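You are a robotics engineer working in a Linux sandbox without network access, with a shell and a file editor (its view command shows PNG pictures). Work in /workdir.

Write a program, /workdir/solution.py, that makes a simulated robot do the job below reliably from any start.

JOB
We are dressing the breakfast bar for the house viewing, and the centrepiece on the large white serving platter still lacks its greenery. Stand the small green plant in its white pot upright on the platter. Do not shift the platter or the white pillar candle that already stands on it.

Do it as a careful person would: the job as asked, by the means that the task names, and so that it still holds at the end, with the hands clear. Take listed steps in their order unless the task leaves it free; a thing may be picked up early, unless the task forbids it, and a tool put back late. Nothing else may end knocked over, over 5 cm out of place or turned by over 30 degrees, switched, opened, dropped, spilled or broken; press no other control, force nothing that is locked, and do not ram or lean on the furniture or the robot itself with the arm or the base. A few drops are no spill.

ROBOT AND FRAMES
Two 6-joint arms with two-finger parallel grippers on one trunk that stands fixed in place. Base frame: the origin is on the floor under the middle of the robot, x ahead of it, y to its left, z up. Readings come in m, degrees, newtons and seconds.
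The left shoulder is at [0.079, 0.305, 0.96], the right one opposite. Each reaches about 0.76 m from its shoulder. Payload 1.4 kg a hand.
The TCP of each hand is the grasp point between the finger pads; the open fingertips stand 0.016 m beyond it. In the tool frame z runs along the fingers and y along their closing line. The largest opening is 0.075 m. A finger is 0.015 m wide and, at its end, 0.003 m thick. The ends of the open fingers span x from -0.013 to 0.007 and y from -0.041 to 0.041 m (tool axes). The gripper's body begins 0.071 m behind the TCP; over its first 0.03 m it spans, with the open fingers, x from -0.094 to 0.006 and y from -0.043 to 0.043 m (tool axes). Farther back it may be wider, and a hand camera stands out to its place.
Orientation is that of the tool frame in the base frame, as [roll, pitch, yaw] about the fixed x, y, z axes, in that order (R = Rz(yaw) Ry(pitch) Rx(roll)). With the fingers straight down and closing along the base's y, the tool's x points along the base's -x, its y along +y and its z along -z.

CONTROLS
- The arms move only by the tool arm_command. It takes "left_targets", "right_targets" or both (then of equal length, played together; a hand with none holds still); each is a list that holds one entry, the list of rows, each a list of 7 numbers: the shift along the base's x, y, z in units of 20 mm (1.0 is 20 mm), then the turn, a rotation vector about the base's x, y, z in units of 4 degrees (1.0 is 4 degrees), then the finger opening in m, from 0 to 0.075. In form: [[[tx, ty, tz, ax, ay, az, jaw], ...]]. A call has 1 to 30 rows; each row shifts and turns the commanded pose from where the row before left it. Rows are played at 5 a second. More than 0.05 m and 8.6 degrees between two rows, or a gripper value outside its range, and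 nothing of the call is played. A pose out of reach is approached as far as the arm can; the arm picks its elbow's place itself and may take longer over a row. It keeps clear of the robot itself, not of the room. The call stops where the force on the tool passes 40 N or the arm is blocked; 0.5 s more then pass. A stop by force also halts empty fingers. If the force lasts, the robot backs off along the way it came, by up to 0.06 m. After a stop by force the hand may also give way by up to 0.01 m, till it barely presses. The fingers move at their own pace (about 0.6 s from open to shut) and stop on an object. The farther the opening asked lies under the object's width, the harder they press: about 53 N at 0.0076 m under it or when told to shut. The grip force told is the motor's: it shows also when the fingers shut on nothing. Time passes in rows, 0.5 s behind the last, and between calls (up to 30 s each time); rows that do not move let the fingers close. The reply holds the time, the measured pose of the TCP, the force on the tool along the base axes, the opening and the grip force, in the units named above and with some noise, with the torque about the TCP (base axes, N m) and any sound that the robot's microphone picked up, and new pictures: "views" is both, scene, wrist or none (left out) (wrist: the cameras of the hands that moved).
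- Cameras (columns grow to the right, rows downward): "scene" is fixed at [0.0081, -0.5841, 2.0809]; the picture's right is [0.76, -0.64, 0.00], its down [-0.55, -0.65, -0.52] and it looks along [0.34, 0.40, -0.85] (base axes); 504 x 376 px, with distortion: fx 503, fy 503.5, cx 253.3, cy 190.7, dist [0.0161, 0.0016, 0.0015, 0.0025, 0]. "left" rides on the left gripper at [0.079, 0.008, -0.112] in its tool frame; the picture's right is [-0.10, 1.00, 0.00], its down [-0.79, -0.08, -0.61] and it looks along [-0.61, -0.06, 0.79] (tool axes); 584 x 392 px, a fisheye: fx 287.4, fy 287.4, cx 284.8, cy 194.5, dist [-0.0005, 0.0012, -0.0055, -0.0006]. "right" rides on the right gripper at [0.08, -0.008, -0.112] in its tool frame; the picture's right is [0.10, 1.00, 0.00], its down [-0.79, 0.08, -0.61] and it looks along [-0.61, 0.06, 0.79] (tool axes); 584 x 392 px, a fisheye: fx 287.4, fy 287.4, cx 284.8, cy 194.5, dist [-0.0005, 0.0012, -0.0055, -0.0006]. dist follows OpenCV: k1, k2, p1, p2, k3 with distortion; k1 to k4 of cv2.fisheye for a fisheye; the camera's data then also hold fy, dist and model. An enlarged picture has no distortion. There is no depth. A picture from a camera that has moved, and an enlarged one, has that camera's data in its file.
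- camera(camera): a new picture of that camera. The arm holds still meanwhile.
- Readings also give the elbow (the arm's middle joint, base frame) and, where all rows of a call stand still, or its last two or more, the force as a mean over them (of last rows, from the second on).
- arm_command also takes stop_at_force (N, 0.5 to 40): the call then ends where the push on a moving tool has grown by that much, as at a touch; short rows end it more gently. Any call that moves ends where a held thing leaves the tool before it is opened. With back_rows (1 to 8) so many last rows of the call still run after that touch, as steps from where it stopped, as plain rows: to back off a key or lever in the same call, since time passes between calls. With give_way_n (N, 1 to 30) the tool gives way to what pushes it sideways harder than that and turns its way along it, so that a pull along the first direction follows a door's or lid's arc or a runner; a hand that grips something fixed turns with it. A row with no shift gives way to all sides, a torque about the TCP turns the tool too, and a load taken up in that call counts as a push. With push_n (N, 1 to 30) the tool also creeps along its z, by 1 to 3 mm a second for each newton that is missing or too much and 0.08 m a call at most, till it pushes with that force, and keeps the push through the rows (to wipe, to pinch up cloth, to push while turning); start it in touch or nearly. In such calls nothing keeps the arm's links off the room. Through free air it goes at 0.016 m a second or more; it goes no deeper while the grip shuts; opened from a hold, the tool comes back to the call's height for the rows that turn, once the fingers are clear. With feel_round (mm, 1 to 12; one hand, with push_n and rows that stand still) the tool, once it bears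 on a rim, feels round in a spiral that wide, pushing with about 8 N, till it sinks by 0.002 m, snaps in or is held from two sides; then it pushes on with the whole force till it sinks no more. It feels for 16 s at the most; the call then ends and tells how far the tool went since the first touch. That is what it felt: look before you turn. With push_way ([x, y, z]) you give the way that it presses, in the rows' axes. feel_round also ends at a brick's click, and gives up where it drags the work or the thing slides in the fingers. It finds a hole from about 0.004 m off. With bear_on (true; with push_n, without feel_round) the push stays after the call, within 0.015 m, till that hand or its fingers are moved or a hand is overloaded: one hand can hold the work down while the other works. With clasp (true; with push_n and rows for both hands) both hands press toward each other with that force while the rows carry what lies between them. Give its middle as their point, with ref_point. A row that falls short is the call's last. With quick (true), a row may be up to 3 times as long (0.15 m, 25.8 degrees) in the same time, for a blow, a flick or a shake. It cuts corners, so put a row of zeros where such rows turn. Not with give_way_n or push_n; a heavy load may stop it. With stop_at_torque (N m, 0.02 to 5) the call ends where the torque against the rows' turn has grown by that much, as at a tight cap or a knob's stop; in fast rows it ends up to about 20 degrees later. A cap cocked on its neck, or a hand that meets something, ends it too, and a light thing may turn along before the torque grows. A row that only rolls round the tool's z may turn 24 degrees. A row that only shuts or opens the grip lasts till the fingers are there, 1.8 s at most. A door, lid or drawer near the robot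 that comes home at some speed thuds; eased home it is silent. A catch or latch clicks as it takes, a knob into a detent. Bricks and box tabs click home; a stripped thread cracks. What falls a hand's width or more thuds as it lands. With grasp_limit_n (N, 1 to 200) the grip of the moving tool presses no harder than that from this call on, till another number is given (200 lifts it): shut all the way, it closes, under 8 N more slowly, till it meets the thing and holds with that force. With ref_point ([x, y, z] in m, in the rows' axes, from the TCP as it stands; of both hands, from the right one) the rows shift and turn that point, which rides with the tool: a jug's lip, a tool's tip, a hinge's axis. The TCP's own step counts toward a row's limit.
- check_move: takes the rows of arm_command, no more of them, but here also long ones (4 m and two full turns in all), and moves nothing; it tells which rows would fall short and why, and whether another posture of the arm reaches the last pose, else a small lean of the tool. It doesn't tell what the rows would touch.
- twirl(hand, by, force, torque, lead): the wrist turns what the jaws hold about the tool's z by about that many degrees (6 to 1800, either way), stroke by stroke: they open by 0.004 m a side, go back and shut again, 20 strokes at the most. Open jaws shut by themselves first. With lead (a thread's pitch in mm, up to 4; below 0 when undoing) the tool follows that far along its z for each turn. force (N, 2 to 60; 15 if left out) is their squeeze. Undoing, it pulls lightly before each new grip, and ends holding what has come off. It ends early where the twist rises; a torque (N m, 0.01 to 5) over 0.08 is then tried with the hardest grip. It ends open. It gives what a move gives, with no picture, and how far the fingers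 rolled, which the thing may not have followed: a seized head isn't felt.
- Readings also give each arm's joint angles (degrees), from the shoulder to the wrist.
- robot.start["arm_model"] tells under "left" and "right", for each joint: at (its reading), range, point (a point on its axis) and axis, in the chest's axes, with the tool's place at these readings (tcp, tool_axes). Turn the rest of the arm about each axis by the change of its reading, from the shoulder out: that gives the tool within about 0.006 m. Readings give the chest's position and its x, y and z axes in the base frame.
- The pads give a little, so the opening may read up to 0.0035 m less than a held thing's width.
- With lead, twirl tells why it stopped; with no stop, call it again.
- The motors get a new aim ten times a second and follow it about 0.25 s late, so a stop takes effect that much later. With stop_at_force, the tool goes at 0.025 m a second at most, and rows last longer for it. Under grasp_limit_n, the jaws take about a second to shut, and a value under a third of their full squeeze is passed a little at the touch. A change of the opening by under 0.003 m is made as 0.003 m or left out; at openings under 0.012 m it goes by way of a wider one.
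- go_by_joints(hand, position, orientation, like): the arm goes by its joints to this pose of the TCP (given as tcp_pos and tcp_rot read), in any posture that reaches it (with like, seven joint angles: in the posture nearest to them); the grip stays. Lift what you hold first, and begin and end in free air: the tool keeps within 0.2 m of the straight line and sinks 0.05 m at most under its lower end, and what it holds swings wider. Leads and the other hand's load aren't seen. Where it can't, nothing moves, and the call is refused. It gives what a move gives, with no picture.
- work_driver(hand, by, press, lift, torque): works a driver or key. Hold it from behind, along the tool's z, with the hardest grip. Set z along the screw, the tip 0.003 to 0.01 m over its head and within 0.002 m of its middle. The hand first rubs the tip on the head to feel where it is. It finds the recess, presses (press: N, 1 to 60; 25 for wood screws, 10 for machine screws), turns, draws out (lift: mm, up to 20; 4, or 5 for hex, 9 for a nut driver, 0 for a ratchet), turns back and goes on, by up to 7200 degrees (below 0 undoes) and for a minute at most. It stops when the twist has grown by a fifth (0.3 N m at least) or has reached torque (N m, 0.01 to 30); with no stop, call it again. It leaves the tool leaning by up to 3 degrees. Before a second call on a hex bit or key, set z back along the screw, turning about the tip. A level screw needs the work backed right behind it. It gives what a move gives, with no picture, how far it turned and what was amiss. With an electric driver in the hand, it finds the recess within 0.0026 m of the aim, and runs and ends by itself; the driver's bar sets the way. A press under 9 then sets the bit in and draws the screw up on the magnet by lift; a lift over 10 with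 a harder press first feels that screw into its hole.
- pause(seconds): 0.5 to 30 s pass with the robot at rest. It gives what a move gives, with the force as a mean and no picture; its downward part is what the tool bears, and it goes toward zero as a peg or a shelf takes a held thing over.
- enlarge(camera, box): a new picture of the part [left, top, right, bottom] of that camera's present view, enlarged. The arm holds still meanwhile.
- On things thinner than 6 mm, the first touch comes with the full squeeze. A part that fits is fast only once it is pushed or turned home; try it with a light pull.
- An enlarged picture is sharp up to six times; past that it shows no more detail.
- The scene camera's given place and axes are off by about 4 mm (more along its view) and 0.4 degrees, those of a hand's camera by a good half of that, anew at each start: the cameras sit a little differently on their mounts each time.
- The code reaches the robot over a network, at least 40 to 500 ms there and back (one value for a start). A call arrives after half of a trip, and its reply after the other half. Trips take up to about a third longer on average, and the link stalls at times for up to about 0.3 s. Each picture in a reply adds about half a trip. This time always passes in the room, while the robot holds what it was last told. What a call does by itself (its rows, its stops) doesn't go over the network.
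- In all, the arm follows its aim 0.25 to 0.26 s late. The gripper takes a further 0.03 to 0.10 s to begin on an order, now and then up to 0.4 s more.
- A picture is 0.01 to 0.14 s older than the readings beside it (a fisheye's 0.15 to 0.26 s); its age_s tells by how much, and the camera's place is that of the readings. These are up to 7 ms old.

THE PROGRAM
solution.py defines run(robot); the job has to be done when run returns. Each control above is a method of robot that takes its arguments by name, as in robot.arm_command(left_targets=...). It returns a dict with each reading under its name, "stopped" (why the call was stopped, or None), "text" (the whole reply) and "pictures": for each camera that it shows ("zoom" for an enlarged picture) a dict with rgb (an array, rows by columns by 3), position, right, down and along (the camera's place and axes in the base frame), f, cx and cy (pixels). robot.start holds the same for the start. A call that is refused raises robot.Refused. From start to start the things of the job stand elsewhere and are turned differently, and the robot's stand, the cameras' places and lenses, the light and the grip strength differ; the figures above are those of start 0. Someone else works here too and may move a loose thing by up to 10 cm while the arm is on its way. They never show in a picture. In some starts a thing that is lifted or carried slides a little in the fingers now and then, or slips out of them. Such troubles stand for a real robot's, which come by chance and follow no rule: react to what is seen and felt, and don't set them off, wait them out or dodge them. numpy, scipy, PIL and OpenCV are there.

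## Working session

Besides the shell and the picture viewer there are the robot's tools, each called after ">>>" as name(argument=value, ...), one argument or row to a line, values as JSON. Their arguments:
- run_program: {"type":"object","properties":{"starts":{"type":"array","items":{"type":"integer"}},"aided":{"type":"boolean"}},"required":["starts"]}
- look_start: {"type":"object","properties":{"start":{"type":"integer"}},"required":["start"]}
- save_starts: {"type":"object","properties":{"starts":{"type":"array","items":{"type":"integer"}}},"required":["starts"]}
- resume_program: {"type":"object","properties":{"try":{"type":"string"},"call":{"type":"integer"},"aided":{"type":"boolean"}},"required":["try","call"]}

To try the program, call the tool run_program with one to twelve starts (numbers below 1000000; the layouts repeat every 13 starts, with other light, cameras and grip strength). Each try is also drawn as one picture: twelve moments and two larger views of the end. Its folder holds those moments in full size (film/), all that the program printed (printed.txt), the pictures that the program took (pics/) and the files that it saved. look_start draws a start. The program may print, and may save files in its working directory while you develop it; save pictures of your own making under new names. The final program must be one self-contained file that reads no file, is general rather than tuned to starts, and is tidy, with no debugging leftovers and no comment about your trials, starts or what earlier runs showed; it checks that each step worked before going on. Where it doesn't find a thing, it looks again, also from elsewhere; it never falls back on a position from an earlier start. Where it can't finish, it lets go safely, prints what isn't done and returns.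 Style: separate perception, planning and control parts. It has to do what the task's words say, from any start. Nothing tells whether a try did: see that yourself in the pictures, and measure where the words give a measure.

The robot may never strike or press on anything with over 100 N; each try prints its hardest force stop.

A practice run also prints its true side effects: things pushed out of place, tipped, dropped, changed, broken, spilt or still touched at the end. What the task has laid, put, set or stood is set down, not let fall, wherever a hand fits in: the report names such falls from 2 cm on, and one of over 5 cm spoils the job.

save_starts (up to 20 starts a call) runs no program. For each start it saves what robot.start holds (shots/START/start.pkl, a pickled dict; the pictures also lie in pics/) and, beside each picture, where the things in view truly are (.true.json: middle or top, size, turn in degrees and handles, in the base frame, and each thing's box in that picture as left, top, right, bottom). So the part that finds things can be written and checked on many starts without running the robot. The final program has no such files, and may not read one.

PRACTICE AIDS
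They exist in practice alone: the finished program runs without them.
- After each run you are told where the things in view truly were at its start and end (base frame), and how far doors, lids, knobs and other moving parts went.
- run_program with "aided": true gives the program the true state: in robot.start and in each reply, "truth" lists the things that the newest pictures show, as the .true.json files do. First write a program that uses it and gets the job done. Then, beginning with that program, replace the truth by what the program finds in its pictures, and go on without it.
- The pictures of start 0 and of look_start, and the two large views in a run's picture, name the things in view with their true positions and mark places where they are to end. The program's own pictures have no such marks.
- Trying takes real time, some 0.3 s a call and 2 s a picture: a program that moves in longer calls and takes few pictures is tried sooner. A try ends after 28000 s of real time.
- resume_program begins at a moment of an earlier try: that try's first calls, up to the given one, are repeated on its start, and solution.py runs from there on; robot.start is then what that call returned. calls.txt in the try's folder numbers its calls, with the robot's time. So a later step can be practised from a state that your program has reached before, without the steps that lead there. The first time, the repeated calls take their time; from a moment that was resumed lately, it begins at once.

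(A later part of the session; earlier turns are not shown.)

```bash
cd /workdir && cat src/c_plan.py
```

```text
# ================================================================= planning

def finger_profile():
    """A finger's outline in the tool's x and z, with its thickness, from the straight edge round to the heel."""
    corners = np.array([(0.008, -0.055, 0.020), (0.005, 0.016, 0.004), (-0.008, 0.016, 0.004), (-0.017, 0.0, 0.006),
                        (-0.034, -0.016, 0.010), (-0.054, -0.033, 0.015), (-0.074, -0.042, 0.020),
                        (-0.090, -0.046, 0.022)])
    pieces = [np.linspace(a, b, count, endpoint=False)
              for a, b, count in zip(corners, corners[1:], (9, 1, 1, 2, 4, 3, 2))]
    return np.vstack([*pieces, corners[-1:]])


def hand_points():
    """Points on the fingers (from shut on the pot to wide open), the body, the camera and the wrist."""
    points = [(x, side * y, z) for x, z, thickness in finger_profile()[8:] for side in (-1, 1)
              for y in (WALL_RADIUS, JAW_OPEN / 2 + thickness)]
    for x, half, z in ((0.008, 0.057, -0.055), (-0.094, 0.045, -0.07), (-0.094, 0.045, -0.1), (0.1, 0.02, -0.112),
                       (0.105, 0.02, -0.135), (-0.08, 0.04, -0.2), (0.0, 0.04, -0.2)):
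        points += [(x, -half, z), (x, half, z)]
    return np.array(points)


HAND_POINTS, PLANT_POINTS = hand_points(), plant_points(1.12)
HAND_CAMERA = np.array([[0.08, 0.0, -0.112]])


@dataclass
class Surface:
    """The counter with what stands on it."""
    platter: Round
    candle: Round
    trinkets: tuple = ()

    def floor(self, points, margin=0.0):
        """Height of the counter or the platter; each place counts as lying `margin` nearer to the rim."""
        out = flat_distance(points, self.platter.top)
        dish = np.interp(out + margin, (WELL_RADIUS, WELL_RADIUS + 0.014, PLATTER_RADIUS),
                         (WELL_Z, WELL_Z + 0.01, RIM_Z))
        return np.where(out < PLATTER_RADIUS + margin, dish, COUNTER_Z)

    @property
    def things(self):
        return self.candle, *self.trinkets

    def is_served(self, plant):
        return plant.tilt < 10 and flat_distance(plant.foot, self.platter.top) < WELL_RADIUS - 0.01

    def clearance(self, points, margin, things):
        """The least height of the points (last axis but one) over the floor and the given things."""
        z = self.floor(points, margin)
        for thing in things:
            under = flat_distance(points, thing.top) < thing.radius + 0.007
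            z = np.where(under, np.maximum(z, thing.top[2]), z)
        return (points[..., 2] - z).min(-1)


def grip_pose(lean, height, short=0.0):
    """The tool beside an upright plant at the origin, pointing along +x and `lean` degrees down."""
    lean, height, short = np.broadcast_arrays(np.radians(lean), height, short)
    sin, cos, zero = np.sin(lean), np.cos(lean), 0 * lean
    axes = [np.stack(v, -1) for v in ((sin, zero, cos), (zero, zero - 1, zero), (cos, zero, -sin))]
    return Pose(np.stack([-short, zero, height], -1), np.stack(axes, -1))


def grip_on(plant, tool):
    """The grip that results when the jaws shut and draw the plant into their middle plane."""
    closing = tool.R[:, 1]
    axis = unit(plant.axis - (plant.axis @ closing) * closing)
    forward = np.cross(axis, closing)
    foot = plant.at(0.035) - 0.035 * axis
    lean = np.degrees(np.arctan2(-tool.R[:, 2] @ axis, tool.R[:, 2] @ forward))
    return grip_pose(lean, (tool.p - foot) @ axis, (foot - tool.p) @ forward)


def held_plant(tool, grip):
    frame = tool @ grip.inverse()
    return Plant(frame.p, frame.R[:, 2])


def into_leaves(grips, half_opening):
    """How deep the fingers reach into the crown at each grip."""
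    x, z, _ = finger_profile().T
    edge = np.stack([x, 0 * x, z], -1)
    edge = np.vstack([edge[:-1] + share * np.diff(edge, axis=0) for share in (0, 0.33, 0.67)])
    points = grips.points(np.vstack([edge + [0, side * half_opening, 0] for side in (-1, 1)]))
    crown = np.interp(points[..., 2], *CROWN_PROFILE, left=0, right=0)
    return np.maximum(crown - np.hypot(points[..., 0], points[..., 1]), 0).max(-1)


def usable_grips():
    """Grips on the pot that keep the fingers fairly clear of the leaves."""
    upright = [(lean, height, 0.004) for lean in range(34, 56, 3) for height in np.arange(0.028, 0.047, 0.002)]
    others = [(lean, height, 0.0) for lean in range(-170, 40, 10) for height in (0.03, 0.04)]
    grips = grip_pose(*np.array(upright + others).T)
    return grips[into_leaves(grips, wall_radius(0.04)) < 0.012]


def grip_costs(grips, plant):
    """Fingers that press on the leaves push a standing plant along; a lying one cannot give way to them."""
    tolerated = 0.006 if plant.tilt < 30 else 0.0025
    return (into_leaves(grips, wall_radius(0.04)) / tolerated) ** 2 + np.abs(grips.p[:, 2] - 0.04) / 0.01


def release_costs(slants, drops):
    """The cost of letting the plant go a little aslant or aloft."""
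    return (slants / 5.5) ** 2 + drops / 0.004


def release_table(grips):
    """[held, posed]: the cost of letting go with the hand posed as for another grip."""
    slants = np.arccos(np.clip(grips.R[..., 2] @ grips.R[..., 2].T, -1, 1))
    drops = grips.p[:, 2] - grips.p[:, 2, None] - FOOT_RADIUS * slants
    costs = release_costs(np.degrees(slants), np.maximum(drops, 0))
    return np.where((np.degrees(slants) < 10) & (drops > -0.0015), costs, np.inf)


def rolled_grips(grips):
    """Each grip also rolled a little and moved towards its lower finger, which adds reach; and the added costs."""
    rolls = np.array([0.0, -5, 5, -10, 10, -14, 14, -18, 18])[:, None]
    shifts = np.clip(-rolls / 10, -1, 1) * [0, 0.006, 0]
    rolled = Pose((grips.p + shifts[:, None]).reshape(-1, 3),
                  (turn(np.radians(rolls) * [1, 0, 0])[:, None] @ grips.R).reshape(-1, 3, 3))
    return rolled, np.repeat((rolls / 8) ** 2, len(grips.p)) + (into_leaves(rolled, JAW_OPEN / 2) / 0.008) ** 2


def tipped_grips(grip):
    """The grip with the plant a little aslant or aloft, as it may still be let go; and the added costs."""
    ways = np.array([(roll, pitch, drop) for roll in (0, -4, 4) for pitch in (0, -3, 3, -6, 6, -9, 9)
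                     for drop in (0, 0.003, 0.006, 0.01)])
    spins, slants = np.radians(ways * [1, 1, 0]), np.hypot(ways[:, 0], ways[:, 1])
    lifts = ways[:, 2] + FOOT_RADIUS * np.radians(slants)
    return Pose(lifts[:, None] * UP, turn(spins)) @ grip, release_costs(slants, ways[:, 2])


def way_out(hold, axis):
    """The direction in which a hand backs off a plant: along the fingers, but staying under the leaves."""
    back, forward = -hold.R[..., 2], unit(np.cross(axis, hold.R[..., 1]))
    outward, rise = dot(back, forward)[..., None], dot(back, axis)[..., None]
    return unit(outward * forward + np.minimum(rise, 0.27 * np.abs(outward)) * axis)


def holds_on(plant, grips):
    """Tool poses [grip, way] for every way round the plant."""
    sideways = unit(np.cross(UP, plant.axis) if 3 < plant.tilt < 177 else np.cross(plant.axis, [1.0, 0, 0]))
    frame = np.stack([np.cross(sideways, plant.axis), sideways, plant.axis], -1)
    around = turn(np.radians(np.arange(0, 360, 4.0))[:, None] * UP)
    return Pose(plant.foot, frame @ around) @ grips[:, None]


@dataclass
class Move:
    """One arm's hold on the plant, either to take it up or to put it down."""
    arm: object
    hold: Pose
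    plant: Plant
    cost: float

    def backed(self, distance, rise=0.0):
        return self.hold.shifted(distance * way_out(self.hold, self.plant.axis) + rise * UP)

    @property
    def near_look(self):
        return self.arm.nearest(self.backed(NEAR_LOOK, 0.012))

    @property
    def far_look(self):
        far = self.backed(FAR_LOOK, 0.04)
        return self.arm.nearest(far) if self.arm.nearest(far).gap_to(far)[0] < 0.015 else self.near_look


class Planner:
    """Chooses holds and stopovers so that the plant ends upright on the platter in few, safe carries."""

    CARRY_COST, LYING_COST = 4.0, 15.0
    LYING_TILTS = (68, 83, 98, 113)
    SIDES = (-1, 1)     # the hand keeps rolled to one side during a carry, so that the plant never turns over

    def __init__(self, arms, surface):
        self.arms, self.surface = arms, surface
        self.grips = usable_grips()
        goals, goal_costs = self._platter_places()
        stopovers = self._counter_places()
        self.places = goals + stopovers
        holding = np.array([self._hold_table(arm) for arm in arms])     # [arm, side, place, grip]
        gripping = np.array([grip_costs(self.grips, plant) + self.LYING_COST * (plant.tilt > 30) for plant in stopovers])
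        releasing = release_table(self.grips)
        self.to_go = np.concatenate([goal_costs, np.full(len(stopovers), np.inf)])
        for _ in range(4):
            posed = (holding + self.to_go[:, None]).min(2)
            self.once_held = (posed[:, :, None] + releasing).min(-1) + self.CARRY_COST
            taking = holding[:, :, len(goals):] + gripping + self.once_held[:, :, None]
            self.to_go[len(goals):] = taking.min((0, 1, 3))

    def _platter_places(self):
        """Places on the platter's flat well, the cheaper the farther from the candle."""
        spots = at_height(self.surface.platter.top, WELL_Z) + (WELL_RADIUS - 0.025) * level(np.arange(0, 360, 7.5))
        room = flat_distance(spots, self.surface.candle.top) - CANDLE_RADIUS - CROWN_RADIUS
        return [Plant(spot, UP) for spot in spots[room > 0.004]], np.maximum(0.022 - room[room > 0.004], 0) / 0.005

    def _counter_places(self):
        """Stopovers between the arms, no nearer to the counter's edge than the platter reaches."""
        platter, places = self.surface.platter.top, []
        side = 1 if platter[1] < 0.1 else -1
        for column, x in enumerate((-0.135, -0.1, -0.065, -0.03)):
            for row, y in enumerate((0.17, 0.21, 0.25, 0.29, 0.33, 0.37)):
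                middle = platter + [x, side * y, 0]
                if any(flat_distance(middle, thing.top) < thing.radius + 0.075
                       for thing in (self.surface.platter, *self.surface.trinkets)):
                    continue
                places.append(Plant(at_height(middle, COUNTER_Z), UP))
                if column % 2 and row % 2:
                    places += [Plant.resting(middle, [(self.LYING_TILTS[0], heading)], self.surface.floor)
                               for heading in range(0, 360, 30)]
        return places

    def _ways_to_leave(self, place):
        """A place as planned and, if the plant is to lie there, also with the pot held higher; and the added costs."""
        if place.tilt < 30:
            return [(place, 0.0)]
        return [(Plant.resting(place.middle, [(tilt, heading_of(place.axis))], self.surface.floor), 3.0 * index)
                for index, tilt in enumerate(self.LYING_TILTS)]

    def _hold_table(self, arm):
        rows = []
        for plant in self.places:
            costs, joints = self._hold_costs(arm, holds_on(plant, self.grips), plant)
            rows.append([np.where(self._on_side(joints, side), costs, np.inf).min(1) for side in self.SIDES])
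        return np.swapaxes(rows, 0, 1)

    @staticmethod
    def _on_side(joints, side):
        return side * joints[..., 5] > -np.radians(40)

    def _hold_costs(self, arm, holds, plant):
        """Cost of each hold, from its reach and its clearance and those of the way to it; also its joints."""
        costs, joints = np.full(holds.p.shape[:-1], np.inf), np.zeros((*holds.p.shape[:-1], 6))
        usable = holds.R[..., 2, 2] < -0.3
        joints[usable], slack = arm.reach(holds[usable])
        usable[usable], slack = slack > 1.5, slack[slack > 1.5]
        holds = holds[usable]
        back = way_out(holds, plant.axis)
        points, clearance, candle = holds.points(HAND_POINTS), self.surface.clearance, [self.surface.candle]
        gap = clearance(points, 0.003, candle)
        cost = np.maximum(9 - slack, 0) / 4 + np.maximum(0.005 - gap, 0) / 0.002
        cost += np.where(gap < 0, np.inf, 0) + 3.0 * (clearance(points, 0.003, self.surface.trinkets) < 0)
        for distance, rise in ((0.02, 0.008), (0.05, 0.02), (NEAR_LOOK, 0.02)):
            shift = distance * back + rise * UP
            cost += np.where(clearance(points + shift[:, None], 0.003, candle) < 0.002, np.inf, 0)
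        look = holds.shifted(NEAR_LOOK * back)
        cost += np.maximum(3 - arm.reach(look)[1], 0) / 2 + (holds.R[:, 2, 1] / 0.35) ** 2
        sight_line = plant.at(0.02) + np.linspace(0.3, 0.7, 5)[:, None] * (look.points(HAND_CAMERA) - plant.at(0.02))
        cost += 10.0 * (clearance(sight_line - 0.02 * UP, 0.0, candle) < -0.01)
        wrist = arm.kinematics.wrist(look)
        for other in self.arms:
            if other is not arm:
                cost += np.maximum(0.14 - flat_distance(wrist, other.kinematics.root), 0) / 0.01
                cost += np.maximum(0.19 - flat_distance(wrist, other.home.p), 0) / 0.02
        costs[usable] = cost + np.maximum(0.13 - wrist[:, 0], 0) / 0.01
        return costs, joints

    @staticmethod
    def _change_costs(arm, joints, planned):
        """Cost of the way from where the arm is, and of departing from a move that is under way."""
        costs = 0.5 * np.linalg.norm(joints - arm.joints, axis=-1)
        if planned is None:
            return costs
        change = np.linalg.norm(joints - arm.reach(planned.hold)[0], axis=-1) if planned.arm is arm else np.inf
        return costs + np.minimum(3 * change, 3.0)

    def pick(self, plant, failed=(), planned=None):
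        """The best way to take the plant up, or None; holds like those that failed are avoided."""
        grips, extra = rolled_grips(self.grips)
        base = np.arange(len(extra)) % len(self.grips.p)
        holds = holds_on(plant, grips)
        extra = (extra + grip_costs(self.grips, plant)[base])[:, None]
        for move in failed:
            if flat_distance(move.plant.foot, plant.foot) < 0.03:
                extra = extra + 2.0 * (dot(holds.R[..., 2], move.hold.R[:, 2]) > np.cos(np.radians(12)))
        moves = []
        for arm, once_held in zip(self.arms, self.once_held):
            costs, joints = self._hold_costs(arm, holds, plant)
            costs += np.min([np.where(self._on_side(joints, side), rest[base, None], np.inf)
                             for side, rest in zip(self.SIDES, once_held)], 0)
            moves.append(best_move(arm, holds, plant, costs + extra + self._change_costs(arm, joints, planned)))
        return cheapest(moves)

    def put(self, arm, grip, planned=None):
        """The best way to put down the plant that is held with this grip, or None."""
        grips, extra = tipped_grips(grip)
        sides = [side for side in self.SIDES if self._on_side(arm.joints, side)]
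        to_go = np.minimum(self.to_go, 100.0)
        best = None
        for index in np.argsort(to_go):
            if best and to_go[index] > best.cost:
                break
            for plant, added in self._ways_to_leave(self.places[index]):
                holds = holds_on(plant, grips)
                costs, joints = self._hold_costs(arm, holds, plant)
                costs += np.where(np.any([self._on_side(joints, side) for side in sides], 0), 0, np.inf)
                costs += extra[:, None] + self._change_costs(arm, joints, planned) + to_go[index] + added
                best = cheapest([best, best_move(arm, holds, plant, costs)])
        return best

    def way_in(self, move):
        """Poses from the near look to the hold, raised where the hand has to pass over something."""
        poses, rise = [move.hold], 0.0
        for distance in np.linspace(0, NEAR_LOOK, 16)[1:]:
            gap = self.surface.clearance(move.backed(distance).points(HAND_POINTS), 0.006, self.surface.things)
            rise = min(max(rise, 0.006 - gap), 0.5 * distance)
            poses.append(move.backed(distance, rise))
        return poses[::-1]

    def headroom(self, pose, grip, things):
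        """How far a hand and the plant in it are above what is under them."""
        return self.surface.clearance(pose.points(np.vstack([HAND_POINTS, grip.inverse().points(PLANT_POINTS)])),
                                      0.012, things)

    def carry_route(self, arm, grip, goal):
        """Poses that take the held plant over a goal, low above the counter, so that it cannot fall far."""
        def rise_needed(pose):
            arriving = flat_distance(pose.p, goal.p) < 0.025
            return CARRY_HEADROOM - self.headroom(pose, grip, () if arriving else self.surface.things)

        return route(arm, goal, rise_needed)


def travel_route(arm, goal):
    """Poses that take the empty hand to a goal, above everything on the counter."""
    return [*route(arm, goal, lambda pose: TRAVEL_Z - pose.points(HAND_POINTS)[:, 2].min()), goal]


def route(arm, goal, rise_needed):
    """The straight way by the joints, with the shoulder turned to give each pose the height that it needs."""
    start, end = arm.joints, arm.joints_near(goal)
    count = 2 + int(max(np.degrees(np.abs(end - start).max()) / 3, arm.pose.gap_to(goal)[0] / 0.012))
    joints = np.linspace(start, end, count)
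    apart = np.abs(np.subtract.outer(range(count), range(count)))
    rises = np.zeros(count)
    for _ in range(3):
        poses = [arm.pose_at(q, rise) for q, rise in zip(joints, rises)]
        rises = np.maximum((rises + [rise_needed(pose) for pose in poses] - 0.006 * apart).max(1), 0)
    return [arm.pose_at(q, rise) for q, rise in zip(joints, rises)]


def lookout(arm, place):
    """A pose from which a hand's camera looks down on a place."""
    root = arm.kinematics.root
    heading, distance = heading_of(place - root), np.clip(flat_distance(place, root) - 0.05, 0.25, 0.46)
    return Pose(at_height(root + distance * level(heading), TRAVEL_Z + 0.025),
                turn(np.radians(heading + 180) * UP) @ grip_pose(94, 0).R)


def patrol(arm):
    """Places on the counter that an arm looks over when there is no better hint."""
    root = arm.kinematics.root
    return [root + 0.4 * level(-np.copysign(heading, root[1])) for heading in (15, 50)]


def best_move(arm, holds, plant, costs):
    best = np.unravel_index(costs.argmin(), costs.shape)
    return Move(arm, holds[best], plant, costs[best]) if np.isfinite(costs[best]) else None


def cheapest(moves):
    return min(filter(None, moves), key=lambda move: move.cost, default=None)
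```

```bash
cd /workdir && cat src/d_ctrl.py src/e_job.py
```

```text
# ================================================================== control

class Setback(Exception):
    """A step did not go as planned."""


class Arm:
    """One arm.  Its readings are a little off; poses going in and out here are corrected for that.

    The error is modelled as an offset for each joint and a level shift, and is learnt from the hand's camera.
    """

    ERROR_DOUBT = np.array([*np.radians([1.1, 0.8, 0.8, 2.5, 2.5, 2.5]), 0.008, 0.008])
    ERROR_DRIFT = np.array([*np.radians([0.2, 0.2, 0.2, 0.4, 0.4, 0.4]), 0.004, 0.004])
    ELBOW_RESERVE = 0.007       # nearer to full stretch, neither the moves nor the force readings are sound
    FRICTION = np.radians([0.17, 0.68, 0.42, 0.26, 0.4, 0.28])    # how far each joint trails its command

    def __init__(self, robot, hand):
        self.robot, self.hand = robot, hand
        self.kinematics = Kinematics(robot.start, hand)
        self.error, self.error_covariance = np.zeros(8), np.diag(self.ERROR_DOUBT ** 2)
        self.sag, self.direction = np.zeros(6), np.zeros(6)
        self.jaw = JAW_OPEN
        self._note(robot.start)
        self.aim = self.reading
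        self.raised = Pose(at_height(self.reading.p - [0.02, 0, 0], COUNTER_Z + 0.1), self.reading.R)
        root = self.kinematics.root
        self.home = self.raised.turned(np.radians(np.copysign(28, root[1])) * UP, root)

    def _note(self, reply):
        self.reading = Pose(np.array(reply[f"{self.hand}_tcp_pos"]),
                            Rotation.from_euler("xyz", reply[f"{self.hand}_tcp_rot"], degrees=True).as_matrix())
        self.joints = self.kinematics.solve(self.reading)[0]
        self.gap = reply[f"{self.hand}_finger_gap"]

    def _pose_with(self, joints, error):
        return self.kinematics.pose(joints + error[:6]).shifted([*error[6:], 0])

    @property
    def pose(self):
        return self._pose_with(self.joints, self.error)

    @property
    def is_out(self):
        return flat_distance(self.reading.p, self.home.p) > 0.05 or self.reading.gap_to(self.home)[1] > 20

    def pose_at(self, joints, rise):
        """The pose at these readings, with the shoulder turned further so that the hand rises."""
        radius = flat_distance(self._pose_with(joints, self.error).p, self.kinematics.root)
        return self._pose_with(joints - np.eye(6)[1] * rise / radius, self.error)

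    def reach(self, pose):
        """The readings at a pose, and how many degrees the joints have to spare there."""
        joints, stretch = self.kinematics.solve(pose.shifted([*-self.error[6:], 0]))
        joints = joints - self.error[:6]
        low, high = self.kinematics.limits.T
        spare = np.degrees(np.minimum(joints - low, high - joints).min(-1))
        return joints, np.minimum(spare, (stretch - self.ELBOW_RESERVE) / 0.0015)

    def joints_near(self, pose):
        """The readings at a pose or, where the arm does not get there, as near as it gets."""
        short = max(self.ELBOW_RESERVE - self.kinematics.solve(pose.shifted([*-self.error[6:], 0]))[1], 0.0)
        inward = level(heading_of(self.kinematics.root - self.kinematics.wrist(pose)))
        return self._within_limits(self.reach(pose.shifted(1.1 * short * inward))[0])

    def nearest(self, pose):
        return self._pose_with(self.joints_near(pose), self.error)

    def _within_limits(self, joints):
        return np.clip(joints, *(self.kinematics.limits.T + np.radians([[0.3], [-0.3]])))

    # ---- the hand's camera

    def view(self, picture):
        """A picture of this hand's camera, placed where the hand actually is."""
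        pose = self.pose
        correction = pose @ self.reading.inverse()
        moved = dict(picture, position=correction.p + correction.R @ np.array(picture["position"]))
        for axis in ("right", "down", "along"):
            moved[axis] = correction.R @ np.array(picture[axis])
        twists = []
        for nudge in self._error_spread().T:
            change = self._pose_with(self.joints, self.error + 0.01 * nudge) @ pose.inverse()
            twists.append(100 * np.concatenate([change.p, Rotation.from_matrix(change.R).as_rotvec()]))
        return View(moved, np.array(twists).T)

    def _error_spread(self):
        return np.linalg.cholesky(self.error_covariance + np.diag(self.ERROR_DRIFT ** 2))

    def doubt_anew(self):
        """Let the next sightings overrule what has been learnt so far."""
        self.error_covariance = np.diag(self.ERROR_DOUBT ** 2)

    def learn(self, sighting):
        """Improve the error model from a sighting made with this hand's camera."""
        spread = self._error_spread()
        self.error = self.error + spread @ sighting.camera_draw
        self.error_covariance = spread @ sighting.camera_covariance @ spread.T

    # ---- moving

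    def _play(self, aims, **options):
        """Send the aims, which are poses as the joints read them, as rows."""
        rows = []
        for aim in aims:
            spin = np.degrees(turn_between(self.aim.R, aim.R))
            rows.append([float(v) for v in (*((aim.p - self.aim.p) / 0.02), *(spin / 4), self.jaw)])
            self.aim = aim
        for first in range(0, len(rows), 30):
            try:
                reply = self.robot.arm_command(**{f"{self.hand}_targets": [rows[first:first + 30]]}, **options)
            except self.robot.Refused as refusal:
                self.aim = self.reading
                raise Setback(f"a move was refused: {refusal}") from refusal
            self._note(reply)
            if reply["stopped"]:
                self.aim = self.reading
                raise Setback(reply["stopped"])
        distance, angle = self.reading.gap_to(self.aim)
        if distance > 0.03 or angle > 7:
            self.aim = self.reading
            raise Setback(f"the {self.hand} hand did not get where it was sent")

    def follow(self, poses, step=0.025, spin=5.0):
        """Pass through the poses in straight lines, leading each joint by its friction."""
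        aims, last, joints, before = [], self.pose, self.joints, self.joints
        for pose in poses:
            distance, angle = last.gap_to(pose)
            count = int(max(1, np.ceil(distance / step - 0.2), np.ceil(angle / spin - 0.2)))
            for i in range(count):
                previous, joints = joints, self.joints_near(last.towards(pose, (i + 1) / count))
                moving = np.abs(joints - previous) > np.radians(0.02)
                self.direction = np.where(moving, np.sign(joints - previous), self.direction)
                command = self._within_limits(joints + self.direction * self.FRICTION - self.sag)
                aims += self._split(aims[-1] if aims else self.aim, self.kinematics.pose(command))
            last = pose
        self._play(aims + aims[-1:])
        surprise = np.clip(self.joints - command + self.direction * self.FRICTION - self.sag, -0.01, 0.01)
        moved = np.abs(self.joints - before) > np.radians(0.15)
        self.sag = np.clip(self.sag + np.where(moved, 0.6, 0.3) * surprise, -0.025, 0.025)

    @staticmethod
    def _split(start, end):
        """The end pose, with as many poses before it as keep each row within its limits."""
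        distance, angle = start.gap_to(end)
        count = 1 + int(max(distance / 0.045, angle / 8))
        return [start.towards(end, (i + 1) / count) for i in range(count)]

    def settle(self, pose, tolerance=0.002):
        """Make up for what the last move fell short of a pose."""
        for _ in range(2):
            if self.pose.gap_to(pose)[0] > tolerance:
                self.follow([pose], step=0.004)

    def set_jaw(self, opening, **options):
        self.jaw = min(opening, JAW_OPEN)
        self._play([self.aim] * 4, **options)

    @property
    def holds_pot(self):
        return self.jaw == 0 and 2 * FOOT_RADIUS < self.gap < 2 * LIP_RADIUS + 0.004


class Load:
    """The plant in a hand.  The leaves hide the pot, but show how it sits between the fingers."""

    # The crown looks lower in the hand's picture the farther the plant has tipped forward: shares, and degrees.
    TIPPING = (0.2, 0.31, 0.47, 0.65, 1.0, 1.1), (115.0, 80.0, 45.0, 32.0, 0.0, -9.0)

    def __init__(self, arm, plant, crown_before, view):
        """From the plant as it stood, its crown as seen before the fingers shut, and a view after that."""
        tool = arm.pose
        self.arm, self.joints, self.level = arm, arm.joints, tool.p[2]
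        self.grip = grip_on(plant, tool)
        self.up = self.grip.R @ tool.R[2]
        held = held_plant(tool, self.grip)
        under_leaves = (view.eye - held.foot) @ held.axis > PLANT_HEIGHT + 0.03
        self.crown = sight_crown(view, held) if under_leaves else None
        if self.crown and crown_before:
            pushed = (self.crown.offset - crown_before.offset) @ unit(np.cross(held.axis, tool.R[:, 1]))
            slid = np.clip(0.5 * pushed, -0.006, 0.006)
            tipped = np.degrees((pushed - slid) / (CROWN_HEIGHT - self.grip.p[2]))
            self.grip = self._tipped(self.grip, np.clip(tipped, -15, 15)).shifted([-slid, 0, 0])
        self.first_grip = self.grip

    @staticmethod
    def _tipped(grip, angle):
        return grip.turned([0, -np.radians(angle), 0], (grip.p[2] + 0.004) * UP)

    def update(self, view):
        """Follow the plant's tipping, and what the arm has learnt about the height at which it took hold."""
        grip = self.first_grip.shifted((self.arm.pose_at(self.joints, 0.0).p[2] - self.level) * self.up)
        if self.crown:
            crown = sight_crown(view, held_plant(self.arm.pose, self.first_grip))
            grip = self._tipped(grip, np.interp(crown.height / self.crown.height if crown else 0.0, *self.TIPPING))
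        self.grip = grip


# ================================================================== the job

class CannotFinish(Exception):
    """There is no way left to do the job."""


class Job:
    """Finds the things, then carries the plant, stage by stage, until it is seen standing on the platter."""

    MOST_ATTEMPTS = 24
    MOST_LEGS = 30

    def __init__(self, robot):
        self.arms = [Arm(robot, hand) for hand in HANDS]
        self.cameras = Cameras(robot, self.arms)
        self.surface = self.planner = None
        self.last_place = None      # where the plant was last known to be
        self.misreadings = []       # sightings that a closer look did not bear out
        self.failed_picks = []
        self.engaged = None         # the move of a hand that has its fingers at the plant
        self.load = None

    def do(self):
        for _ in range(self.MOST_ATTEMPTS):
            try:
                if self.carry_on(self.find_plant() if self.planner else self.survey()):
                    return
            except Setback as setback:
                print(f"Trying again: {setback}.")
                with suppress(Setback):
                    self.let_go()
                for arm in self.arms:
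                    arm.doubt_anew()
        raise CannotFinish("the plant could not be brought there")

    def survey(self):
        """Clear the view, find everything on the counter and plan for it; returns the plant."""
        for arm in self.arms:
            arm.follow([arm.raised, arm.home])
        self.surface = Surface(*self.find_platter())
        plant = self.find_plant()
        self.surface.trinkets = find_trinkets(self.cameras.picture("scene"), plant)
        self.planner = Planner(self.arms, self.surface)
        return plant

    def carry_on(self, plant):
        """Bring the plant one stage on; tells whether it then stands on the platter."""
        if not self.surface.is_served(plant):
            self.take_up(plant)
            plant = self.put_down()
        return self.surface.is_served(plant) and self.confirm(plant)

    def confirm(self, plant):
        """Is the plant seen standing there from above, and also by the fixed camera once the hands are clear?"""
        arm = min(self.arms, key=lambda arm: flat_distance(arm.pose.p, plant.foot))
        self.travel(arm, lookout(arm, plant.foot))
        self.check_platter(arm)
        if not self.cameras.shows_standing(arm.hand, plant):
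            return False
        self.park()
        return self.cameras.shows_standing("scene", plant)

    # ---- searching

    def viewpoints(self):
        """The cameras to search with, one after another; the arms move in between to give new views."""
        yield "scene"
        if any(arm.is_out for arm in self.arms):
            self.park()
            yield "scene"
        looks = [(arm, place) for arm in self.arms for place in patrol(arm)]
        if (hint := self.last_place) is not None:
            nearest_first = sorted(self.arms, key=lambda arm: flat_distance(arm.kinematics.root, hint))
            looks = [(arm, hint) for arm in nearest_first] + looks
        for arm, place in looks:
            self.travel(arm, lookout(arm, place))
            if self.surface:
                self.cameras.recheck_platter(arm, self.surface.platter)
            yield arm.hand

    def find_platter(self):
        for camera in self.viewpoints():
            if found := self.cameras.search_platter(camera):
                return found
        raise CannotFinish("the platter with the candle was not found")

    def unlikeliness(self, plant):
        """What speaks against a sighting: being far from the last known place, or like an earlier misreading."""
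        far = 0.0 if self.last_place is None else max(flat_distance(plant.middle, self.last_place) - 0.13, 0.0)
        alike = [flat_distance(plant.middle, wrong.middle) < 0.015 and plant.axis @ wrong.axis > 0.95
                 for wrong in self.misreadings]
        return far + 0.15 * sum(alike)

    def find_plant(self):
        best = None
        for camera in self.viewpoints():
            sighting = self.cameras.search_plant(camera, self.surface.floor, self.unlikeliness)
            if sighting and (sighting.sure or best is None or sighting.score > best.score):
                best = sighting
                if self.last_place is None or flat_distance(best.thing.middle, self.last_place) < 0.13:
                    self.last_place = best.thing.middle
                if best.sure:
                    break
        if best is None:
            raise CannotFinish("the plant was not found")
        return best.thing

    def check_platter(self, arm):
        """Line the hand up with the platter's rim; if that is not where it was, look for the platter again."""
        if flat_distance(arm.pose.p, self.surface.platter.top) > 0.17:
            return
        if not self.cameras.recheck_platter(arm, self.surface.platter):
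            found = self.cameras.search_platter("scene")
            if found and flat_distance(found[0].top, self.surface.platter.top) > 0.02:
                self.surface.platter, self.surface.candle = found
                self.planner = Planner(self.arms, self.surface)

    # ---- moving the empty hands

    def travel(self, arm, goal):
        """Take one open hand to a pose over the counter; the other one makes room first."""
        self.park(but=arm)
        arm.jaw = JAW_OPEN
        arm.follow(travel_route(arm, goal))

    def park(self, but=None):
        for arm in self.arms:
            if arm is not but and arm.is_out:
                arm.follow(travel_route(arm, arm.home))

    def let_go(self):
        """Lower what is still carried, open the fingers gently, and back them away from the plant."""
        if not self.engaged:
            return
        arm, axis, load = self.engaged.arm, self.engaged.plant.axis, self.load
        self.engaged = self.load = None
        if load:
            self.last_place = arm.pose.p
        with suppress(Setback):
            if load and arm.holds_pot:
                axis = held_plant(arm.pose, load.grip).axis
                headroom = self.planner.headroom(arm.pose, load.grip, self.surface.things)
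                if headroom > 0.004:
                    arm.follow([arm.pose.shifted(-headroom * UP)], step=0.005)
                arm.set_jaw(arm.gap + 0.007)
        arm.set_jaw(JAW_OPEN)
        arm.follow(self.planner.way_in(Move(arm, arm.pose, Plant(arm.pose.p, axis), 0.0))[::-1], step=0.01)

    # ---- taking the plant up

    def line_up(self, plant):
        """Bring a hand before the plant, and refine the hold until it has been checked from close by."""
        move, looked, earlier_failures = None, None, list(self.failed_picks)
        for _ in range(6):
            move = self.planner.pick(plant, earlier_failures, move)
            if move is None:
                self.misreadings.append(plant)
                raise Setback("the plant seems to be out of reach")
            self.failed_picks = [*earlier_failures, move]     # until it has succeeded
            arm = move.arm
            distance, angle = arm.pose.gap_to(move.near_look)
            if looked is arm and distance < 0.02 and angle < 12:
                return move
            if looked is arm and distance < 0.09 and angle < 25:
                arm.follow([move.near_look], step=0.015)
            else:
                self.travel(arm, move.far_look)
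            if flat_distance(plant.middle, self.surface.platter.top) < PLATTER_RADIUS + 0.03:
                self.cameras.recheck_platter(arm, self.surface.platter)
            seen = self.cameras.recheck_plant(arm, plant, 0.003 if looked is arm else 0.006)
            if seen is None:
                self.misreadings += [] if looked else [plant]
                raise Setback("the plant is not where it was seen")
            plant, looked, self.last_place = seen, arm, seen.middle
        raise Setback("no steady hold was found")

    def take_up(self, plant):
        """Reach in under the leaves and pinch the pot."""
        move = self.line_up(plant)
        arm, way = move.arm, self.planner.way_in(move)
        self.engaged = move
        arm.follow(way[:-4], step=0.012)
        view = self.cameras.picture(arm.hand)
        crown = sight_crown(view, move.plant)
        in_view = view.shows(view.pixel(move.plant.at(CROWN_HEIGHT)), margin=40)
        if in_view and (crown is None or np.linalg.norm(crown.offset) > 0.025):
            raise Setback("the plant has moved")
        arm.follow(way[-4:], step=0.007)
        arm.settle(move.hold)
        arm.set_jaw(0.0, grasp_limit_n=GRIP_FORCE)
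        if not arm.holds_pot:
            raise Setback("the fingers missed the pot")
        self.load = Load(arm, move.plant, crown, self.cameras.picture(arm.hand))
        self.failed_picks, self.misreadings = [], []

    # ---- putting it down

    def check_load(self):
        """Make sure that the pot is still held, and see how; returns the grip."""
        arm = self.load.arm
        if not arm.holds_pot:
            raise Setback("the pot has slipped out")
        self.load.update(self.cameras.picture(arm.hand))
        return self.load.grip

    def put_down(self):
        """Carry the plant in short legs to the best place for the way it is held, and set it down there."""
        arm, grip, move = self.load.arm, self.load.grip, None
        for _ in range(self.MOST_LEGS):
            move = self.planner.put(arm, grip, move)
            if move is None:
                raise Setback("the plant cannot be set down as it is held")
            way = self.planner.carry_route(arm, grip, move.hold)
            arrived = flat_distance(arm.pose.p, move.hold.p) < 0.015 and arm.pose.gap_to(move.hold)[1] < 10
            if arrived:
                arm.follow([move.hold.shifted(0.008 * UP)], step=0.008)
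                arm.follow([move.hold.shifted(-0.004 * UP)], step=0.004)
            elif self.planner.headroom(arm.pose, grip, ()) < CARRY_HEADROOM / 2:
                arm.follow(way[:1], step=0.008)
            else:
                arm.follow(way[:min(8, len(way) - 3)] if len(way) > 6 else way, step=0.015)
                self.check_platter(arm)
            before, grip = grip, self.check_load()
            if arrived and before.gap_to(grip)[1] < 12:
                self.let_go()
                return move.plant
        raise Setback("the carry did not come to an end")


def run(robot):
    job = Job(robot)
    try:
        job.do()
        print("Done: the plant stands on the platter.")
    except (CannotFinish, Setback) as reason:
        print(f"Not done: the plant does not stand on the platter, because {reason}.")
        with suppress(Setback):
            job.let_go()
            job.park()
```

```bash
cd /workdir && cp -r src bak/src_ctx6 && cat mk.sh && cat dev/ed.py && cat dev/t11.py && cat dev/sum.sh dev/legs.sh && cat dev/trace.py
```

```text
#!/bin/bash
cd /workdir; if [ -n "$1" ]; then cat src/*.py $(for n in "$@"; do echo dev/$n.py; done) > solution.py; else cat src/*.py > solution.py; fi; python3 -m py_compile solution.py
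def sub(f,a,b,n=1):
    s=open(f).read(); assert s.count(a)>=1,(f,a)
    if n==1: assert s.count(a)==1,(f,a,s.count(a))
    open(f,'w').write(s.replace(a,b))
def between(f,a,b,new):
    s=open(f).read(); i=s.index(a); j=s.index(b,i) if b else len(s); open(f,'w').write(s[:i]+new+s[j:])
A,B,B2,C,D,J=['/workdir/src/'+n+'.py' for n in 'a_head b_perc b_perc2 c_plan d_ctrl e_job'.split()]
from lib import *
for n in range(13):
    arms,S,pl=world(n); t0=time.time(); P=Planner(arms,S); t1=time.time()
    print(n,'table %.1fs'%(t1-t0),len(P.places),len(P.grips.p),'finite',np.isfinite(P.to_go).mean().round(2))
    for k in range(3):
        t0=time.time(); m=P.pick(pl)
        if not m: print('   none'); break
        t1=time.time(); m.arm.joints=m.arm.reach(m.hold)[0]; u=P.put(m.arm,grip_on(pl,m.hold))
        print('   pick',mtxt(m),'%.1fs'%(t1-t0)); print('   put ',mtxt(u),'gap %.0f'%(1000*S.clearance(u.hold.points(HAND_POINTS),.003,S.things)),'cand %.0f'%(1000*flat_distance(u.plant.foot,S.candle.top)),'%.1fs'%(time.time()-t1))
        pl=u.plant
        if pl.foot[2]>.904 and pl.tilt<1: break
#!/bin/bash
# short digest of a run's traces
for d in /workdir/runs/$1_start*; do echo "== $(basename $d)"; grep -E "MOVED|>>>|release" $d/trace.txt | sed -e 's/stopped in row.*held thing left.*/LEFT TOOL/' -e 's/Trying again: //' | cut -c1-120; done
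#!/bin/bash
# per leg: estimated and true height, tilt
for d in /workdir/runs/$1_start*; do echo -n "$(basename $d | cut -d_ -f2): "; python3 - $d <<'P'
import re,sys
t='';out=[]
for l in open(sys.argv[1]+'/trace.txt'):
    m=re.search(r'true \S+ \S+ z(\S+) yaw \S+ tilt (\d+)',l)
    if m: t=m.groups()
    m=re.search(r'put \[lean (\S+) h (\S+) s (\S+)\] room (\S+) estz (\S+)',l)
    if m and t: out.append('%s/r%s/e%s/t%s@%s'%(m[1],m[4],m[5],*t))
    if ' release ' in l: out.append('REL(z%s@%s) '%t)
    if 'MOVED' in l: out.append(l[9:].strip())
    if '>>>' in l and 'Done' not in l: out.append('!'+l.split(': ')[1].strip()[-22:])
print(' '.join(out))
P
done

import pickle
np.set_printoptions(precision=1,suppress=True,linewidth=170)
_T={'truth':None,'clock':0}
def _thing(T,name):
    for t in T or []:
        if name in t['name'] and 'goal' not in t['name']: return t
class _Spy:
    def __init__(s,r): s._r=r; s.start=r.start; s.Refused=r.Refused; _T['truth']=r.start.get('truth')
    def __getattr__(s,n):
        f=getattr(s._r,n)
        def g(**k):
            r=f(**k); _T['n']=_T.get('n',0)+1
            if 'clock' in r: _T['clock']=r['clock']; _T['r']=r
            if r.get('pictures'):
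                _T['truth']=r.get('truth')
                for nm in ('platter','candle','tealight','coaster'):
                    t=_thing(_T['truth'],nm)
                    if t:
                        c=np.array(t['centre'])*1000
                        if nm in _T and np.abs(c-_T[nm]).max()>0.9: _p('MOVED',nm,c-_T[nm])
                        if nm not in _T or np.abs(c-_T[nm]).max()>0.9: _T[nm]=c
            return r
        return g
def _tr(arm=None):
    t=_thing(_T['truth'],'small pot')
    if not t: return ''
    c=np.array(t['centre'])
    if t['tilt']<30: c=c-.008*level(np.array(t['yaw']))
    return ' | true %.0f %.0f z%.0f yaw %d tilt %d'%(*(c[:2]*1000),(c[2]-.955)*1000,t['yaw'],t['tilt'])
def _p(*a):
    with open('trace.txt','a') as f: print('%3d %3.0fs'%(_T.get('n',0),_T['clock']),*a,file=f)
_pr=print
def print(*a,**k):
    _pr(*a,**k)
    if not k: _p('>>>',*a)
def _pl(p): return '(%.0f %.0f) tilt %.0f/%.0f'%(*(p.at(.055)[:2]*1000),p.tilt,heading_of(p.axis))
def _g(g): return 'lean %.0f h %.0f s %.0f'%(np.degrees(np.arctan2(-g.R[2,2],g.R[0,2])),g.p[2]*1000,-g.p[0]*1000)
def _m(m):
    if not m: return 'none'
    q,sl=m.arm.reach(m.hold); z=m.hold.R[:,2]
    return '%s %s hd %.0f roll %.0f slack %.0f cost %.1f %s'%(m.arm.hand[0],_g(grip_on(m.plant,m.hold)),heading_of(z),np.degrees(np.arcsin(m.hold.R[2,1])),sl,m.cost,_pl(m.plant))
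def _wrap(owner,name,fmt):
    f=owner[name] if isinstance(owner,dict) else getattr(owner,name)
    def g(*a,**k):
        r=f(*a,**k); t=fmt(r,*a,**k)
        if t: _p(name,t)
        return r
    if isinstance(owner,dict): owner[name]=g
    else: setattr(owner,name,g)
_G=globals()
_wrap(_G,'sight_plant',lambda r,v,g,*a,**k:'%.2f %.2f n%d '%(r.score,r.matched,len(g))+_pl(r.thing)+_tr())
_wrap(_G,'sight_platter',lambda r,*a:'%.2f %.2f '%(r.score,r.matched)+str(r.thing.top[:2]*1000))
_wrap(_G,'sight_candle',lambda r,v,p:'%.2f '%r[1]+str((r[0].top-p.top)[:2]*1000))
_wrap(_G,'sight_crown',lambda r,*a:str(r and '%s w%.2f h%.2f'%(r.offset*1000,r.width,r.height))+_tr())
_wrap(_G,'find_trinkets',lambda r,*a:str([tuple((t.top[:2]*1000).round().astype(int).tolist()) for t in r]))
_wrap(Planner,'pick',lambda r,*a:_m(r))
_wrap(Planner,'put',lambda r,s,arm,g,*a:'[%s] room %.0f estz %.0f '%(_g(g),1000*s.headroom(arm.pose,g,()),1000*(held_plant(arm.pose,g).at(.055)[2]-.955))+_m(r))
_wrap(Arm,'learn',lambda r,a,s:'%s %s'%(np.degrees(a.error[:6]),a.error[6:]*1000))
_wrap(Arm,'set_jaw',lambda r,a,*x,**k:'gap %.1f'%(a.gap*1000))
_lg=Job.let_go
def _let(j):
    if j.engaged: a=j.engaged.arm; _p('release',_tr(),'lag %.1f'%((a.reading.p-a.aim.p)[2]*1000),'F',np.round(_T['r'].get(a.hand+'_force',0)))
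    _lg(j)
Job.let_go=_let
_wrap(Arm,'settle',lambda r,a,p,*x:'miss %s %.1f'%((a.pose.p-p.p)*1000,a.pose.gap_to(p)[1])+' F %s'%np.round(_T['r'][a.hand+'_force']))
def _ov(r,view,outline,pivot,spread,shift,reaches):
    if view._doubt is None: return
    tw=spread@r[0]; Q=turn(tw[3:]); P=pivot+tw[:3]+(outline(pivot+(view.eye-pivot-tw[:3])@Q)[0]-pivot)@Q.T
    im=np.ascontiguousarray(view.rgb[:,:,::-1]).copy()
    for u in view.pixel(P): cv2.circle(im,(int(round(u[0])),int(round(u[1]))),1,(0,0,255),-1)
    _T['k']=_T.get('k',0)+1; cv2.imwrite('ov%03d_%02d.png'%(_T['n'],_T['k']),im)
_wrap(_G,'fit_edges',_ov)
_run=run
def run(robot): _run(_Spy(robot))
def _vd(v): return dict(rgb=v.rgb,position=v.eye,right=v.axes[0],down=v.axes[1],along=v.axes[2],f=v.focal[0],fy=v.focal[1],cx=v.centre[0],cy=v.centre[1],dist=v.dist,model='fisheye' if v.fisheye else None)
_D=[]
def _dump(kind,**k):
    _D.append(dict(kind=kind,n=_T.get('n',0),truth=_thing(_T['truth'],'small pot'),**k))
    with open('dump.pkl','ab') as f: pickle.dump(_D[-1],f)
_wrap(_G,'sight_crown',lambda r,v,p:_dump('crown',view=_vd(v),foot=p.foot,axis=p.axis))
_wrap(Load,'__init__',lambda r,l,a,p,*x:_dump('load',tool=(a.pose.p,a.pose.R),foot=p.foot,axis=p.axis,gap=a.gap))
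_wrap(Load,'update',lambda r,l,v:_dump('held',view=_vd(v),tool=(l.arm.pose.p,l.arm.pose.R),grip=(l.grip.p,l.grip.R),gap=l.arm.gap) or 'gap %.1f dz %.1f tilt %.0f'%(l.arm.gap*1000,(l.arm.pose_at(l.joints,0).p[2]-l.level)*1000,held_plant(l.arm.pose,l.grip).tilt))
```

```bash
cd /workdir && ./mk.sh && cd dev && time python3 t11.py 2>&1 | tail -30; nproc
```

```text
   pick l lean 43 h 40 s 4 hd -68 pitch 43 roll 0 j6 90 slack 28 cost 9.8 at (0.494 0.306) tilt 0/0 0.3s
   put  l lean 46 h 45 s 2 hd -88 pitch 46 roll -4 j6 112 slack 6 cost 3.6 at (0.556 -0.018) tilt 0/0 gap 5 cand 101 0.1s
5 table 3.9s 110 110 finite 1.0
   pick r lean 46 h 40 s 4 hd -11 pitch 46 roll -5 j6 -109 slack 9 cost 9.0 at (0.471 0.115) tilt 0/0 0.5s
   put  r lean 49 h 41 s 2 hd -44 pitch 49 roll 0 j6 -103 slack 15 cost 1.1 at (0.556 -0.118) tilt 0/0 gap 5 cand 101 0.2s
6 table 4.4s 110 110 finite 1.0
   pick r lean 46 h 40 s 4 hd -19 pitch 46 roll -5 j6 -113 slack 2 cost 10.6 at (0.556 0.047) tilt 0/0 0.2s
   put  r lean 49 h 41 s 2 hd -52 pitch 49 roll 0 j6 -95 slack 23 cost 1.2 at (0.513 -0.166) tilt 0/0 gap 5 cand 102 0.2s
7 table 3.8s 110 110 finite 1.0
   pick l lean 43 h 40 s 4 hd -80 pitch 43 roll 0 j6 103 slack 15 cost 12.3 at (0.546 0.153) tilt 0/0 0.3s
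   put  l lean 43 h 40 s 4 hd -92 pitch 43 roll 0 j6 106 slack 12 cost 6.7 at (0.505 0.040) tilt 0/0 gap 6 cand 266 0.3s
   pick r lean 43 h 40 s 4 hd -24 pitch 43 roll 0 j6 -109 slack 9 cost 7.8 at (0.505 0.040) tilt 0/0 0.3s
   put  r lean 49 h 42 s -0 hd -44 pitch 49 roll 0 j6 -104 slack 14 cost 2.2 at (0.549 -0.120) tilt 0/0 gap 6 cand 100 0.3s
8 table 4.6s 110 110 finite 1.0
   pick r lean 43 h 40 s 4 hd -24 pitch 43 roll 0 j6 -107 slack 11 cost 7.6 at (0.488 0.029) tilt 0/0 0.4s
   put  r lean 49 h 42 s -0 hd -48 pitch 49 roll 0 j6 -105 slack 13 cost 2.0 at (0.556 -0.168) tilt 0/0 gap 6 cand 101 0.3s
9 table 4.1s 110 110 finite 1.0
   pick r lean 43 h 40 s 4 hd -24 pitch 43 roll 0 j6 -105 slack 13 cost 7.6 at (0.472 0.027) tilt 0/0 0.4s
   put  r lean 49 h 42 s -0 hd -56 pitch 49 roll 0 j6 -101 slack 17 cost 1.9 at (0.563 -0.216) tilt 0/0 gap 6 cand 102 0.2s
10 table 3.9s 110 110 finite 1.0
   pick r lean 43 h 40 s 4 hd -12 pitch 43 roll 0 j6 -110 slack 8 cost 8.3 at (0.434 0.127) tilt 0/0 0.5s
   put  r lean 49 h 42 s -0 hd -36 pitch 49 roll 0 j6 -108 slack 10 cost 2.5 at (0.543 -0.073) tilt 0/0 gap 6 cand 99 0.3s
11 table 4.7s 110 110 finite 1.0
   pick l lean 43 h 40 s 4 hd 56 pitch 43 roll 0 j6 -95 slack 23 cost 12.3 at (0.517 0.210) tilt 0/0 0.4s
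   put  l lean 43 h 40 s 4 hd 40 pitch 43 roll 0 j6 -93 slack 25 cost 6.7 at (0.470 0.080) tilt 0/0 gap 6 cand 314 0.4s
   pick r lean 43 h 40 s 4 hd -20 pitch 43 roll 0 j6 -106 slack 12 cost 7.9 at (0.470 0.080) tilt 0/0 0.5s
   put  r lean 49 h 42 s -0 hd -44 pitch 49 roll 0 j6 -104 slack 14 cost 2.2 at (0.549 -0.120) tilt 0/0 gap 6 cand 100 0.2s
12 table 3.4s 110 110 finite 1.0
   pick r lean 46 h 40 s 4 hd -15 pitch 46 roll -5 j6 -114 slack 4 cost 10.0 at (0.534 0.070) tilt 0/0 0.2s
   put  r lean 49 h 41 s 2 hd -56 pitch 49 roll 0 j6 -101 slack 17 cost 1.1 at (0.563 -0.216) tilt 0/0 gap 5 cand 102 0.1s
2
real	1m3.544s
user	1m2.781s
sys	0m0.771s
```

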